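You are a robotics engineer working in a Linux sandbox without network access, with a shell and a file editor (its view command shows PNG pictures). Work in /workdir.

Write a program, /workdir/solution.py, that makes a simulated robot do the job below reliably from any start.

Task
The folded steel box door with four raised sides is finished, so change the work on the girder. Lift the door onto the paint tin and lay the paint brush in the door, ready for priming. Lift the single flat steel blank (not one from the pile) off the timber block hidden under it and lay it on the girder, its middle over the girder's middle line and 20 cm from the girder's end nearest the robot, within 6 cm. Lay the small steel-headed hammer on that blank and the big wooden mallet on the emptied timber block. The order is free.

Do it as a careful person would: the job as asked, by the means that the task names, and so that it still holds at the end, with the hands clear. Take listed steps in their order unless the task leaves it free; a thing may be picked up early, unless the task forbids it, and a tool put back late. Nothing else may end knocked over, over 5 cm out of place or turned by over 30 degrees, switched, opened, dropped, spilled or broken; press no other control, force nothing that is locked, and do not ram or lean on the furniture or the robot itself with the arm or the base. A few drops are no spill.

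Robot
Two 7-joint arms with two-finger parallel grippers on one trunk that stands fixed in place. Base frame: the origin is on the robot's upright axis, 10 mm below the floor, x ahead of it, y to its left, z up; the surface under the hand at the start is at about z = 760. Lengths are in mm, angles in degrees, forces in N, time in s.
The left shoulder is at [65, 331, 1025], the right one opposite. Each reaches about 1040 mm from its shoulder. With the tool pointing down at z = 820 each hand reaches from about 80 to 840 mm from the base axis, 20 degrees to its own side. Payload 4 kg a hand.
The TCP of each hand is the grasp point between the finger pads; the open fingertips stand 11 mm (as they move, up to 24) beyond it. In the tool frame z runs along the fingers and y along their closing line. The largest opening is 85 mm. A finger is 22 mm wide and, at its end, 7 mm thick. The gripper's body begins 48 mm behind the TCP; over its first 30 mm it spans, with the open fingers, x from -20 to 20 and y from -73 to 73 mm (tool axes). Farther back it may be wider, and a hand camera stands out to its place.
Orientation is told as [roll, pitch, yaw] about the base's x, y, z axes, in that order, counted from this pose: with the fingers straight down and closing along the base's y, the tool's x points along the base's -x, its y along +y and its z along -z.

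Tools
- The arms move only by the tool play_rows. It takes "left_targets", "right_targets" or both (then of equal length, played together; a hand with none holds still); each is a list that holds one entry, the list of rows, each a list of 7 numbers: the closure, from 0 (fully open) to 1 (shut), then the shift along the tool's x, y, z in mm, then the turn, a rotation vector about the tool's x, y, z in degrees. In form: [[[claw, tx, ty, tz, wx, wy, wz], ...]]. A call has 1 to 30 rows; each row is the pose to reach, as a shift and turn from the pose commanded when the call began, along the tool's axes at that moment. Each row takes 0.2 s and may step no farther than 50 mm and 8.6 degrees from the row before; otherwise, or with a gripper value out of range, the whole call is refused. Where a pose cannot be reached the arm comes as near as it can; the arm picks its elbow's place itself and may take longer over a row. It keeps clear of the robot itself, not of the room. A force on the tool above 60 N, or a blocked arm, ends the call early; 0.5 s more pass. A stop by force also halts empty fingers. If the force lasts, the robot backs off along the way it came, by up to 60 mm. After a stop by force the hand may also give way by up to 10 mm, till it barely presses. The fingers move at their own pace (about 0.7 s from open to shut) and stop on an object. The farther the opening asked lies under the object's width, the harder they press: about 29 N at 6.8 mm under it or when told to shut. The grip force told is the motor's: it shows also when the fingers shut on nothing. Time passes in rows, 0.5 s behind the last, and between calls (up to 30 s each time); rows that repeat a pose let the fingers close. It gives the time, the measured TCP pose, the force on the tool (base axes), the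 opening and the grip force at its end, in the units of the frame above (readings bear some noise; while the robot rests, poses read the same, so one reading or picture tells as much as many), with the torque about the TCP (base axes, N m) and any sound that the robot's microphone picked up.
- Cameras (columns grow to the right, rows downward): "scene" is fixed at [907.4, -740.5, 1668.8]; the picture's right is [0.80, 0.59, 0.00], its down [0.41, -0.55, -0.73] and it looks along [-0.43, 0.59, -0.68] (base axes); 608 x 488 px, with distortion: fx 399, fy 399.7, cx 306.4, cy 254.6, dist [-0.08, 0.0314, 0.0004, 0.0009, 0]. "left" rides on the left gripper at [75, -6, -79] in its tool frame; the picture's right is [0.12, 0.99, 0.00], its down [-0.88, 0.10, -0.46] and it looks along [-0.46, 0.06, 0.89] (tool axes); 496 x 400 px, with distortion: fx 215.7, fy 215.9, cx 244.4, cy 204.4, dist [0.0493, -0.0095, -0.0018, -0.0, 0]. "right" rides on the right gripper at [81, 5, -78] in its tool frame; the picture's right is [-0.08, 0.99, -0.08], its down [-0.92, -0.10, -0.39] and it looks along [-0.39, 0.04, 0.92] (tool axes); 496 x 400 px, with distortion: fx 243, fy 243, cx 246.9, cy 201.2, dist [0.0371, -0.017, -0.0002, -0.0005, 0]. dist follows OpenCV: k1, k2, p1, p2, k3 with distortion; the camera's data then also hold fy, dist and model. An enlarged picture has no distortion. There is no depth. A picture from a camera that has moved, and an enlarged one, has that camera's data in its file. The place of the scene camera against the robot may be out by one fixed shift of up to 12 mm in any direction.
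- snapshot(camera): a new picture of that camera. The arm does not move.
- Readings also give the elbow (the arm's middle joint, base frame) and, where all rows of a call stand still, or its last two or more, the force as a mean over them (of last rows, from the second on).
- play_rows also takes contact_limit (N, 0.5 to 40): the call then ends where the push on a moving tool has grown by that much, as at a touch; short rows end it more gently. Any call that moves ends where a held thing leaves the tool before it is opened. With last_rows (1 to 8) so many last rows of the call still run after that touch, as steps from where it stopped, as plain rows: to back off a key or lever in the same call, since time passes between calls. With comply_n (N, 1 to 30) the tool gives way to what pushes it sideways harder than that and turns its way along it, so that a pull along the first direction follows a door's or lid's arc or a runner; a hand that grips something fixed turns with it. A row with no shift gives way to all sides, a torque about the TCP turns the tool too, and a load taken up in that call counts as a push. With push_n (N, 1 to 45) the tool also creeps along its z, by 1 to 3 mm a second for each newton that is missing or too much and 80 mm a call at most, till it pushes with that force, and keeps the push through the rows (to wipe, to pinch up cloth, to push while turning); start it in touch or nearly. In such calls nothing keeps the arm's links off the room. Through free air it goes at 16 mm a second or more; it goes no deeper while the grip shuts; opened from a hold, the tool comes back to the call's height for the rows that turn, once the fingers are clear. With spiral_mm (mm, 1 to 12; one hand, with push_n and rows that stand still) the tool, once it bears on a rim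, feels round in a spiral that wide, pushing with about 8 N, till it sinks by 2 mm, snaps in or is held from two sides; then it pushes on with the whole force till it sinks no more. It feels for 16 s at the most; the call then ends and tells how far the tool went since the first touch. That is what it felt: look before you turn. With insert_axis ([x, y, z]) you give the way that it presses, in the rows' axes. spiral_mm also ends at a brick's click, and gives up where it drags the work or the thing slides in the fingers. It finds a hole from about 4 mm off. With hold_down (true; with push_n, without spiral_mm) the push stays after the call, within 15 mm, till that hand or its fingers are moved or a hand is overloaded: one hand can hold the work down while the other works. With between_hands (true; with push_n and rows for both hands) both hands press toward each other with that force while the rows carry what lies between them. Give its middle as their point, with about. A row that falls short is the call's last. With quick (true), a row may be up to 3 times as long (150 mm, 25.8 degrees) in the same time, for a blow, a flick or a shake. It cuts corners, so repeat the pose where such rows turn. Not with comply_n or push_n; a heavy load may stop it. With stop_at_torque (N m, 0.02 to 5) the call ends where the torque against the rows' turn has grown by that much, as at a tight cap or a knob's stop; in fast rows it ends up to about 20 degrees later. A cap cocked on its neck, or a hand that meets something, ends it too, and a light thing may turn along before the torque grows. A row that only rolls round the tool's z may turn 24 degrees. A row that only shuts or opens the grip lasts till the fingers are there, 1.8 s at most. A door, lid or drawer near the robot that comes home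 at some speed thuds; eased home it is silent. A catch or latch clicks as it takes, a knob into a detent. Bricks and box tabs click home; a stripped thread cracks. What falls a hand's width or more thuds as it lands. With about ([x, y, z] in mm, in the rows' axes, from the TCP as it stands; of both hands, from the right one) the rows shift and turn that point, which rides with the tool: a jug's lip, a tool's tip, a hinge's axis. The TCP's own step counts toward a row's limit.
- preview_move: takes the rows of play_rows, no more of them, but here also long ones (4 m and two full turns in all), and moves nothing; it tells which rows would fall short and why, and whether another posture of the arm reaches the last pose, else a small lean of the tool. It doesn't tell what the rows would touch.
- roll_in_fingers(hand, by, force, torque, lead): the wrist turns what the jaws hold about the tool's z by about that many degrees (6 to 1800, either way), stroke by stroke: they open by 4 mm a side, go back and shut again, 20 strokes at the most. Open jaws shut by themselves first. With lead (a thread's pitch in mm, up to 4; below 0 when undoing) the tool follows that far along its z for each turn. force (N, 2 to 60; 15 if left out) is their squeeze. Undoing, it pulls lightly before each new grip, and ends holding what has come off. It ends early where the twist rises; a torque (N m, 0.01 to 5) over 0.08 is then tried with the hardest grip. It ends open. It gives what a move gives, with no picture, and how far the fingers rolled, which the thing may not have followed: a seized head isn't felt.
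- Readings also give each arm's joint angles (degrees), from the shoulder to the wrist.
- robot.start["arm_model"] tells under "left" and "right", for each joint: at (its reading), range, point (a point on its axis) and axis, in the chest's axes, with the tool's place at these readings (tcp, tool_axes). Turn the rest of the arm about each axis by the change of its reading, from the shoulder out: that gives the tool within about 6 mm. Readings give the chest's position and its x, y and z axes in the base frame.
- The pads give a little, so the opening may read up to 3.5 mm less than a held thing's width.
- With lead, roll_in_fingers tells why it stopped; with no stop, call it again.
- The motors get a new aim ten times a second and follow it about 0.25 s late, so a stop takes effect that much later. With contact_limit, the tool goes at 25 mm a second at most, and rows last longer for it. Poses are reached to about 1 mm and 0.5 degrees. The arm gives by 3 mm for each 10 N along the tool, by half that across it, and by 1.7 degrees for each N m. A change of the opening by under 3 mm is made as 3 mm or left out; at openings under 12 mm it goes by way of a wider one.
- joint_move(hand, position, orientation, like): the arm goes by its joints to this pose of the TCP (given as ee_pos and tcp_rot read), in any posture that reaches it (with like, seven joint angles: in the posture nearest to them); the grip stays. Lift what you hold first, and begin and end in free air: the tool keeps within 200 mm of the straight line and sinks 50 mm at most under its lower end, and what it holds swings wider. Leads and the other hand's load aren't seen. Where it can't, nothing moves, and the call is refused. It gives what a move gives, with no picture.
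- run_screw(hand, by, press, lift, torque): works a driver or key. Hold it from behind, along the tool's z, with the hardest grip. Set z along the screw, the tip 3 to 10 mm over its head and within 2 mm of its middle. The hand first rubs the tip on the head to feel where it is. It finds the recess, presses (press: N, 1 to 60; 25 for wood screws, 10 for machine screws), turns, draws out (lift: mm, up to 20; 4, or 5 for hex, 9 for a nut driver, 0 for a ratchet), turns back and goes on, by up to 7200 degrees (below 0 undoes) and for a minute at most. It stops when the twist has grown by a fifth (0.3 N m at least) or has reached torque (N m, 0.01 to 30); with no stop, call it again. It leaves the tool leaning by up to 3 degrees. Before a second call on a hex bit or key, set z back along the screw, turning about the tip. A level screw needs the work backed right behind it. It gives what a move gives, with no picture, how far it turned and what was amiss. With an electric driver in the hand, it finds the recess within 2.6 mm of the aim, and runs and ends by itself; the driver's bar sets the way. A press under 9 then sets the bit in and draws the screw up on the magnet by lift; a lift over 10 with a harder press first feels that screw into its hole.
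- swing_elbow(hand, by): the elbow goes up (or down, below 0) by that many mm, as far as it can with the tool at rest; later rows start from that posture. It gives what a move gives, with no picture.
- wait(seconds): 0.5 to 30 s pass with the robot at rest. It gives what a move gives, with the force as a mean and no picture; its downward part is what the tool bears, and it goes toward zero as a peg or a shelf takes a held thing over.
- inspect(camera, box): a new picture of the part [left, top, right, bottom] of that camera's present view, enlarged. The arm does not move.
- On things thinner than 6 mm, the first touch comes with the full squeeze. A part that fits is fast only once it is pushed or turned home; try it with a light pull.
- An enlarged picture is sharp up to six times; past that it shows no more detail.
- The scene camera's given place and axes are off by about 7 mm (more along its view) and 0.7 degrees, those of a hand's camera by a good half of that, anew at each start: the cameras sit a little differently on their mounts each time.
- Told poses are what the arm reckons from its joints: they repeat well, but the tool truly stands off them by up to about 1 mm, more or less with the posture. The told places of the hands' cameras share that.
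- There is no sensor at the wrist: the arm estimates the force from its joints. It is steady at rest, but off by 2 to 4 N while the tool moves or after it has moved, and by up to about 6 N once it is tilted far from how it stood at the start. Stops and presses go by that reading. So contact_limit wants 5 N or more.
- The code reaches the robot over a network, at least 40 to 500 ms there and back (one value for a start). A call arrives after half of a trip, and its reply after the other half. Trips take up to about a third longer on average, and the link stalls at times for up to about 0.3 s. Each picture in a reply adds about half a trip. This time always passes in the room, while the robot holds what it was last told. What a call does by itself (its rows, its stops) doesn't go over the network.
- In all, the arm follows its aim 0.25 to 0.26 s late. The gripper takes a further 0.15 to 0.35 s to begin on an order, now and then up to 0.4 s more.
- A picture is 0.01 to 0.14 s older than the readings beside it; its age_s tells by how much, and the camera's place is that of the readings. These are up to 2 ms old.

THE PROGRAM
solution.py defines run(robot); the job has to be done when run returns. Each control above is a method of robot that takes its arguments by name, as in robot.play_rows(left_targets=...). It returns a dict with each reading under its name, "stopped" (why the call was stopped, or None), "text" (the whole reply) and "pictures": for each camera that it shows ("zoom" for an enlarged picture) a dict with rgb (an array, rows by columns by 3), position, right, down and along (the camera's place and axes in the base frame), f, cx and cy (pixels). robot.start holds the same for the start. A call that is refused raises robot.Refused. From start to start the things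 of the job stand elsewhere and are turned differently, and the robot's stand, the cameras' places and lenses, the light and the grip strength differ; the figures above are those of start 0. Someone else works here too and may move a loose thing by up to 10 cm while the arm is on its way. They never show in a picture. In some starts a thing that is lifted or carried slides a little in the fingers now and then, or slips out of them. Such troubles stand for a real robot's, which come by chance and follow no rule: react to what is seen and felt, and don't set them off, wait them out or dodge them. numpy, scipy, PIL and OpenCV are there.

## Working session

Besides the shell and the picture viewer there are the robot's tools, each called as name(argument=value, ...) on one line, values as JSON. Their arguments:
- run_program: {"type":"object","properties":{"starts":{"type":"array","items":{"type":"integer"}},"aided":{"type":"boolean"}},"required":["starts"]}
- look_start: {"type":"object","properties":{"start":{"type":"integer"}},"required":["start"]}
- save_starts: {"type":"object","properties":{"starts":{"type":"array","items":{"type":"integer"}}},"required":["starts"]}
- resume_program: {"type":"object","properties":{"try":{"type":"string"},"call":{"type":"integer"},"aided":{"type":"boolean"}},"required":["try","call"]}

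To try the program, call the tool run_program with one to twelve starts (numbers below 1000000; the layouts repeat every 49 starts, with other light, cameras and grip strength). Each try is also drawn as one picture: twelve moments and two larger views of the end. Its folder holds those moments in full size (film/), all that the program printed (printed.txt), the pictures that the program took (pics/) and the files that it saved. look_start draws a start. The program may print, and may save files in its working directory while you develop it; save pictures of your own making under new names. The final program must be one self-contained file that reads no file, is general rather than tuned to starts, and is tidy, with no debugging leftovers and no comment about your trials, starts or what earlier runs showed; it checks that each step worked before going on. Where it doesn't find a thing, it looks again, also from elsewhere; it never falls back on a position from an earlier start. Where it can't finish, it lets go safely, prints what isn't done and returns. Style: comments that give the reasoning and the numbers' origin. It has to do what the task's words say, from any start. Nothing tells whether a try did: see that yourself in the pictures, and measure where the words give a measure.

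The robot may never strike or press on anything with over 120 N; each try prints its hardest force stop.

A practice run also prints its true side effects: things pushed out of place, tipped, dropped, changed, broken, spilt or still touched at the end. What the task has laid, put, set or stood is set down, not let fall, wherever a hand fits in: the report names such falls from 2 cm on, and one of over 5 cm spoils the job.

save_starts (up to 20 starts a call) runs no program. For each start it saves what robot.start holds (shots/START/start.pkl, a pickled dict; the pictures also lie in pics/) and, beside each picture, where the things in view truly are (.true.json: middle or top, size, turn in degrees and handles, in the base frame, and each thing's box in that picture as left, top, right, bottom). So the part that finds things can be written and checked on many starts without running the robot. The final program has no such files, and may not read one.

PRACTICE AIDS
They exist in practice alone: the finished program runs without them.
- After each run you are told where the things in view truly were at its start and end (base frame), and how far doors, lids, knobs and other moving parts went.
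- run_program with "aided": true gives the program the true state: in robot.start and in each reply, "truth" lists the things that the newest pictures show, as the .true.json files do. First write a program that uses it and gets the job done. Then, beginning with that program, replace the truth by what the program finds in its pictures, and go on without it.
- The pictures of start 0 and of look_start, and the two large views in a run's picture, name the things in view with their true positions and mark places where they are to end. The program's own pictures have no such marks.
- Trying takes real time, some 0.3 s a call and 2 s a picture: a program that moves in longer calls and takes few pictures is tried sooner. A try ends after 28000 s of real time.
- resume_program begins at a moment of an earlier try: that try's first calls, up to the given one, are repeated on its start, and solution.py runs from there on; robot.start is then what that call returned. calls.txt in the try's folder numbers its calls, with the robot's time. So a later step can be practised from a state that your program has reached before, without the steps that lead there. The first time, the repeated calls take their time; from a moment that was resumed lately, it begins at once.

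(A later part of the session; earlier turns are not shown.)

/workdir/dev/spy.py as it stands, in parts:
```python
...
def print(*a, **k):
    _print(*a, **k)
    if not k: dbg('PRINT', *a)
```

View /workdir/dev/ends040.png

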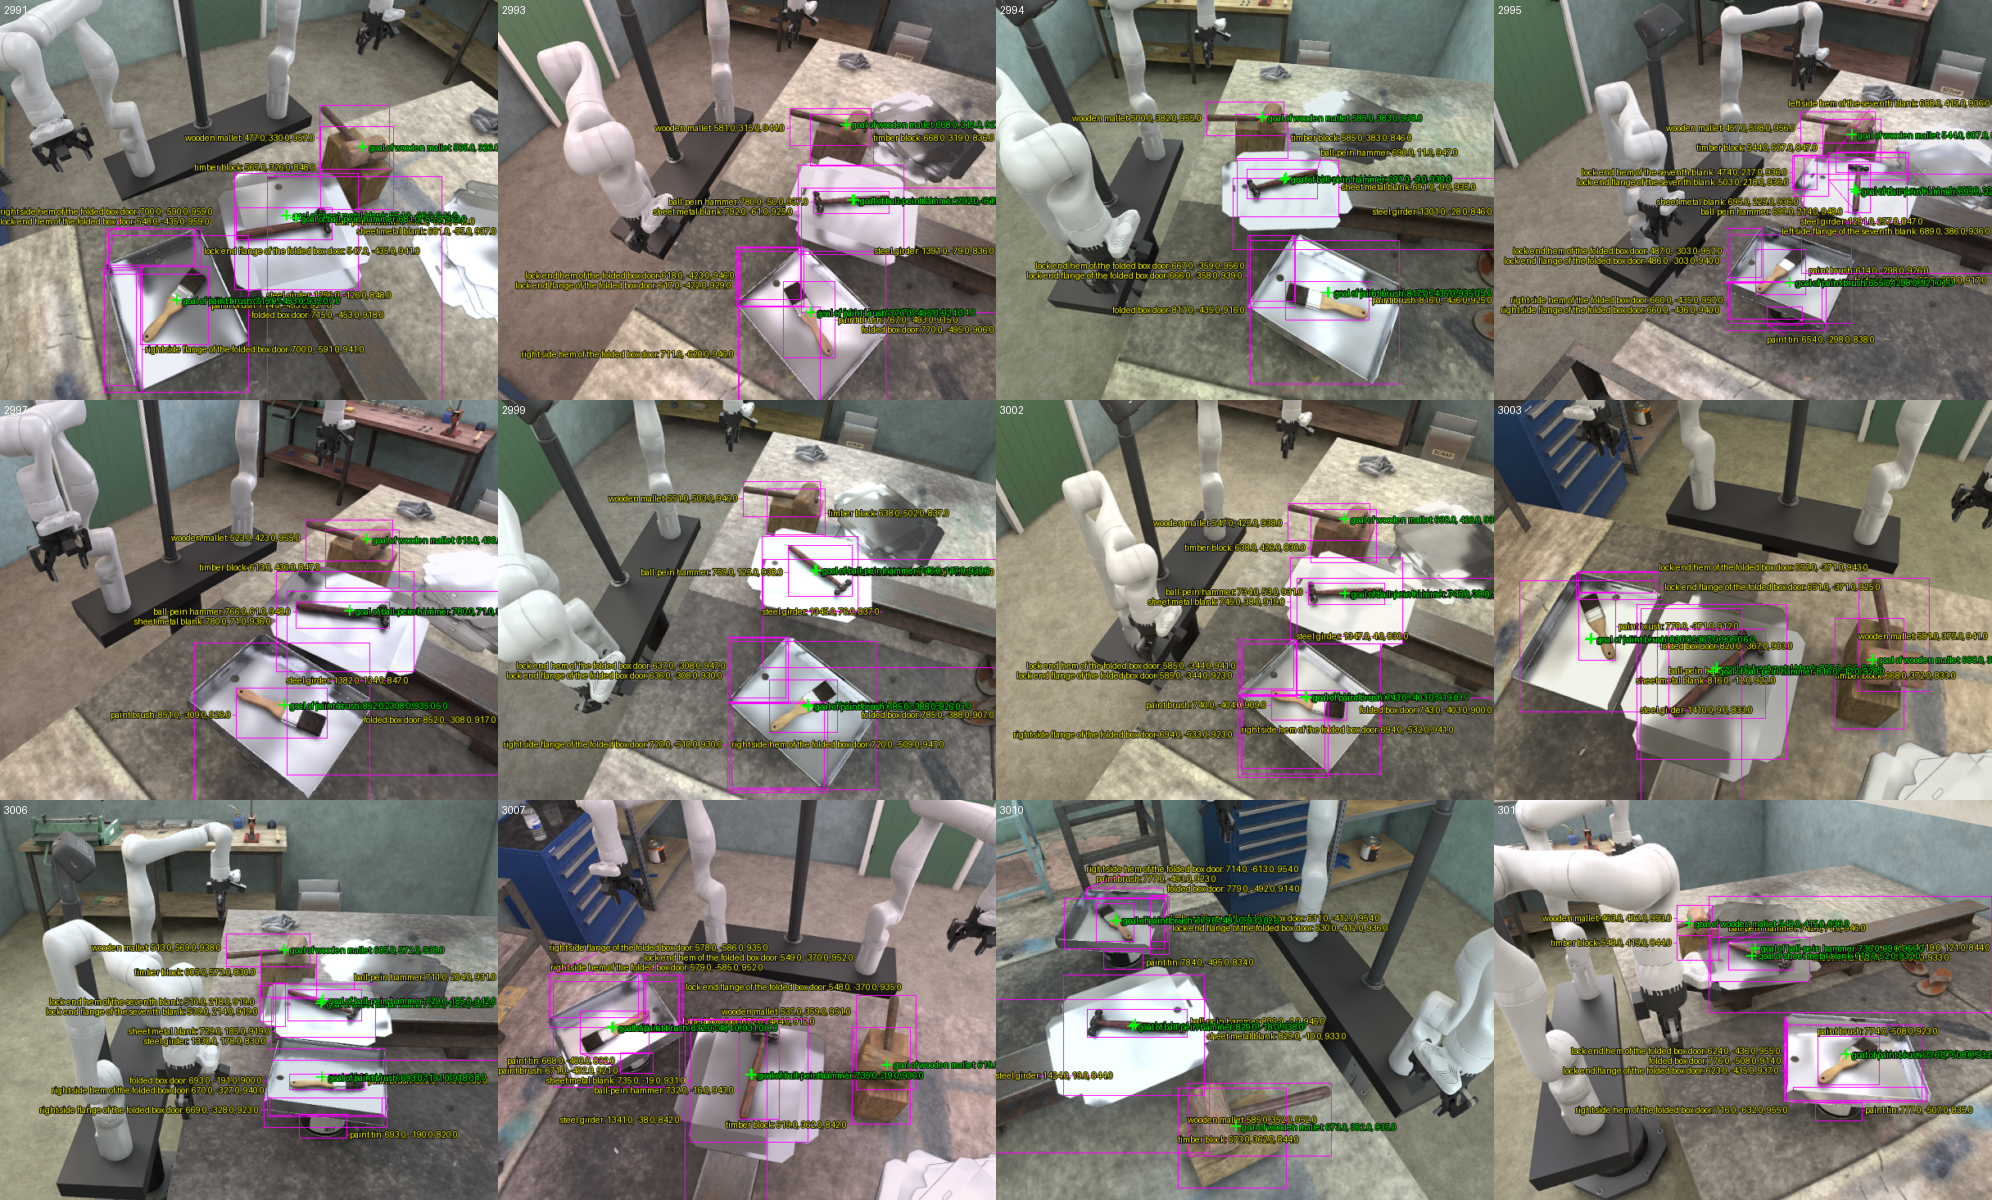

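```bash
cd /workdir && for r in 036_start1012 036_start1016 036_start1040 039_start2010 039_start2031 039_start2035; do echo "== $r"; cat runs/$r/printed.txt; echo; python3 - runs/$r/calls.txt <<'E'
import sys
rows=[l.split() for l in open(sys.argv[1])]
t0=0;out=[]
for r in rows[:135]:
    t=float(r[1]); k={'joint_move':'J','play_rows':'P','snapshot':'s'}.get(r[3],r[3])
    out.append(k+('%.1f'%(t-t0) if k=='P' else '')); t0=t
print(' '.join(out[27:]))
E
done
```

```text
== 036_start1012
While moving the brush: it slipped out of the fingers.
All five things are seen in their places.

J s J P1.4 P1.0 s P10.6 s P3.3 P1.6 P6.6 P1.5 P1.2 P1.8 P1.2 J s J J J s J J J J J P1.4 P1.0 s P10.9 s P3.4 P1.6 P6.6 P4.0 P4.2 s P3.3 P6.1 P1.8 P3.0 P2.0 P1.4 J s J J s J J s J s J J P1.4 J J P1.5 P2.1 s s P2.8 s s P3.8 P1.6 P2.0 s P5.4 P1.6 P6.0 P1.6 P3.6 P1.9 J J P1.8 J s J s J s J s J J J s J s J J J P1.4 J J P1.4 P1.0 s s P8.2 P4.7 P2.4 P3.0 P4.6 P2.6
== 036_start1016
While moving the brush: the brush is no longer where it was seen.
While moving the brush: it slipped out of the fingers.
While moving the brush: it slipped out of the fingers.
All five things are seen in their places.

J J s J J J P1.4 P1.1 s P11.0 s P1.1 P6.1 P1.4 J J s J J J s J J J J J J P1.5 P1.1 s P11.2 s P3.4 P2.1 P5.4 P1.8 P1.9 J J J s J J J s J J J P1.5 P1.0 s P11.1 s P3.4 P1.9 P6.6 P1.5 P3.4 P1.7 P1.3 J s J J s J J s J J s J J J P1.8 J J P2.4 P1.8 s s P3.0 s s P3.8 P1.8 P2.1 s P5.4 P1.6 P7.0 P1.6 P3.7 P2.0 J J P2.6 J s J J s J s J J s J
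== 036_start1040
While moving the brush: it slipped out of the fingers.
All five things are seen in their places.

J J s J J P1.5 P1.0 s P10.9 s P3.4 P1.9 P1.9 P2.0 P2.7 J J J J J s J s J J J J J P1.5 P1.0 s P10.7 s P3.5 P1.6 P6.6 P1.5 P3.8 s P3.3 P6.1 P1.5 P3.0 P1.8 P1.5 J s J s J J s J J s J J J P1.6 J J P2.4 P2.1 s s P2.9 s s P3.9 P1.6 P2.1 s P5.2 wait P1.6 P6.0 P1.6 P3.7 P1.8 J J P1.8 J s J J s J s J J s J J J s J s J J J P1.5 J J P1.5 P1.0 s s
== 039_start2010
While moving the brush: it slipped out of the fingers.
All five things are seen in their places.

J s J J P1.4 P1.1 s P11.3 s P3.4 P1.7 P6.6 P1.5 P4.2 s P3.3 P1.9 P1.8 J s J s J J J s J J s J J J J P1.8 J J P1.8 P1.9 s s P2.9 s s P3.9 P1.9 P2.1 s P6.1 P1.6 P6.4 P1.7 P3.6 P5.2 P3.1 P3.4 P1.9 J J P2.1 J s J J s J s J J s J J s J J s J J J J P1.4 J J J J P1.5 P1.8 s s P8.4 P4.7 P1.6 P3.8 P4.2 P2.5 P7.0 P2.5 P5.2 P3.8 P1.6 J J J P1.4 J J s J J
== 039_start2031
All five things are seen in their places.

J s J J P1.6 P1.3 s P11.6 s P3.8 P2.0 P6.9 P2.4 P4.0 s P3.6 P6.7 P1.8 P3.3 P2.0 P1.7 J s J J s J J s J J s J P1.5 P1.6 s P12.3 s P4.0 P2.1 P6.8 P2.3 P6.4 P6.9 P1.6 P6.1 P1.8 P3.3 P4.0 P1.5 J s J s J J s J J s J J J P2.0 J J P2.0 P2.3 s s P3.2 s s P4.1 P2.0 P2.2 s P5.9 P2.7 P6.9 P2.6 P4.2 P2.2 P3.0 P3.9 P2.0 J J P2.1 J s J s J s J J s J J s J s J J P1.7 J J
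== 039_start2035
All five things are seen in their places.

J s J J J P1.5 P1.1 s P11.1 s P3.6 P1.8 P6.7 P1.5 P5.6 s P3.4 P5.6 P1.7 P2.9 P1.8 P1.5 J s J J s J s J J s J J J P1.8 J J P1.7 P1.9 s s P2.9 s s P3.9 P1.7 P2.1 s P5.2 P1.7 P6.7 P1.7 P1.6 P3.7 P1.9 J J P1.9 J s J J s J s J J s J s J J s J J J P1.4 J J J P1.4 P1.1 s s P7.8 P4.0 P1.8 P3.1 P4.5 P2.4 P6.5 P2.1 P3.8 P2.9 P1.6 J J J P1.5 J J s J J s J J
```

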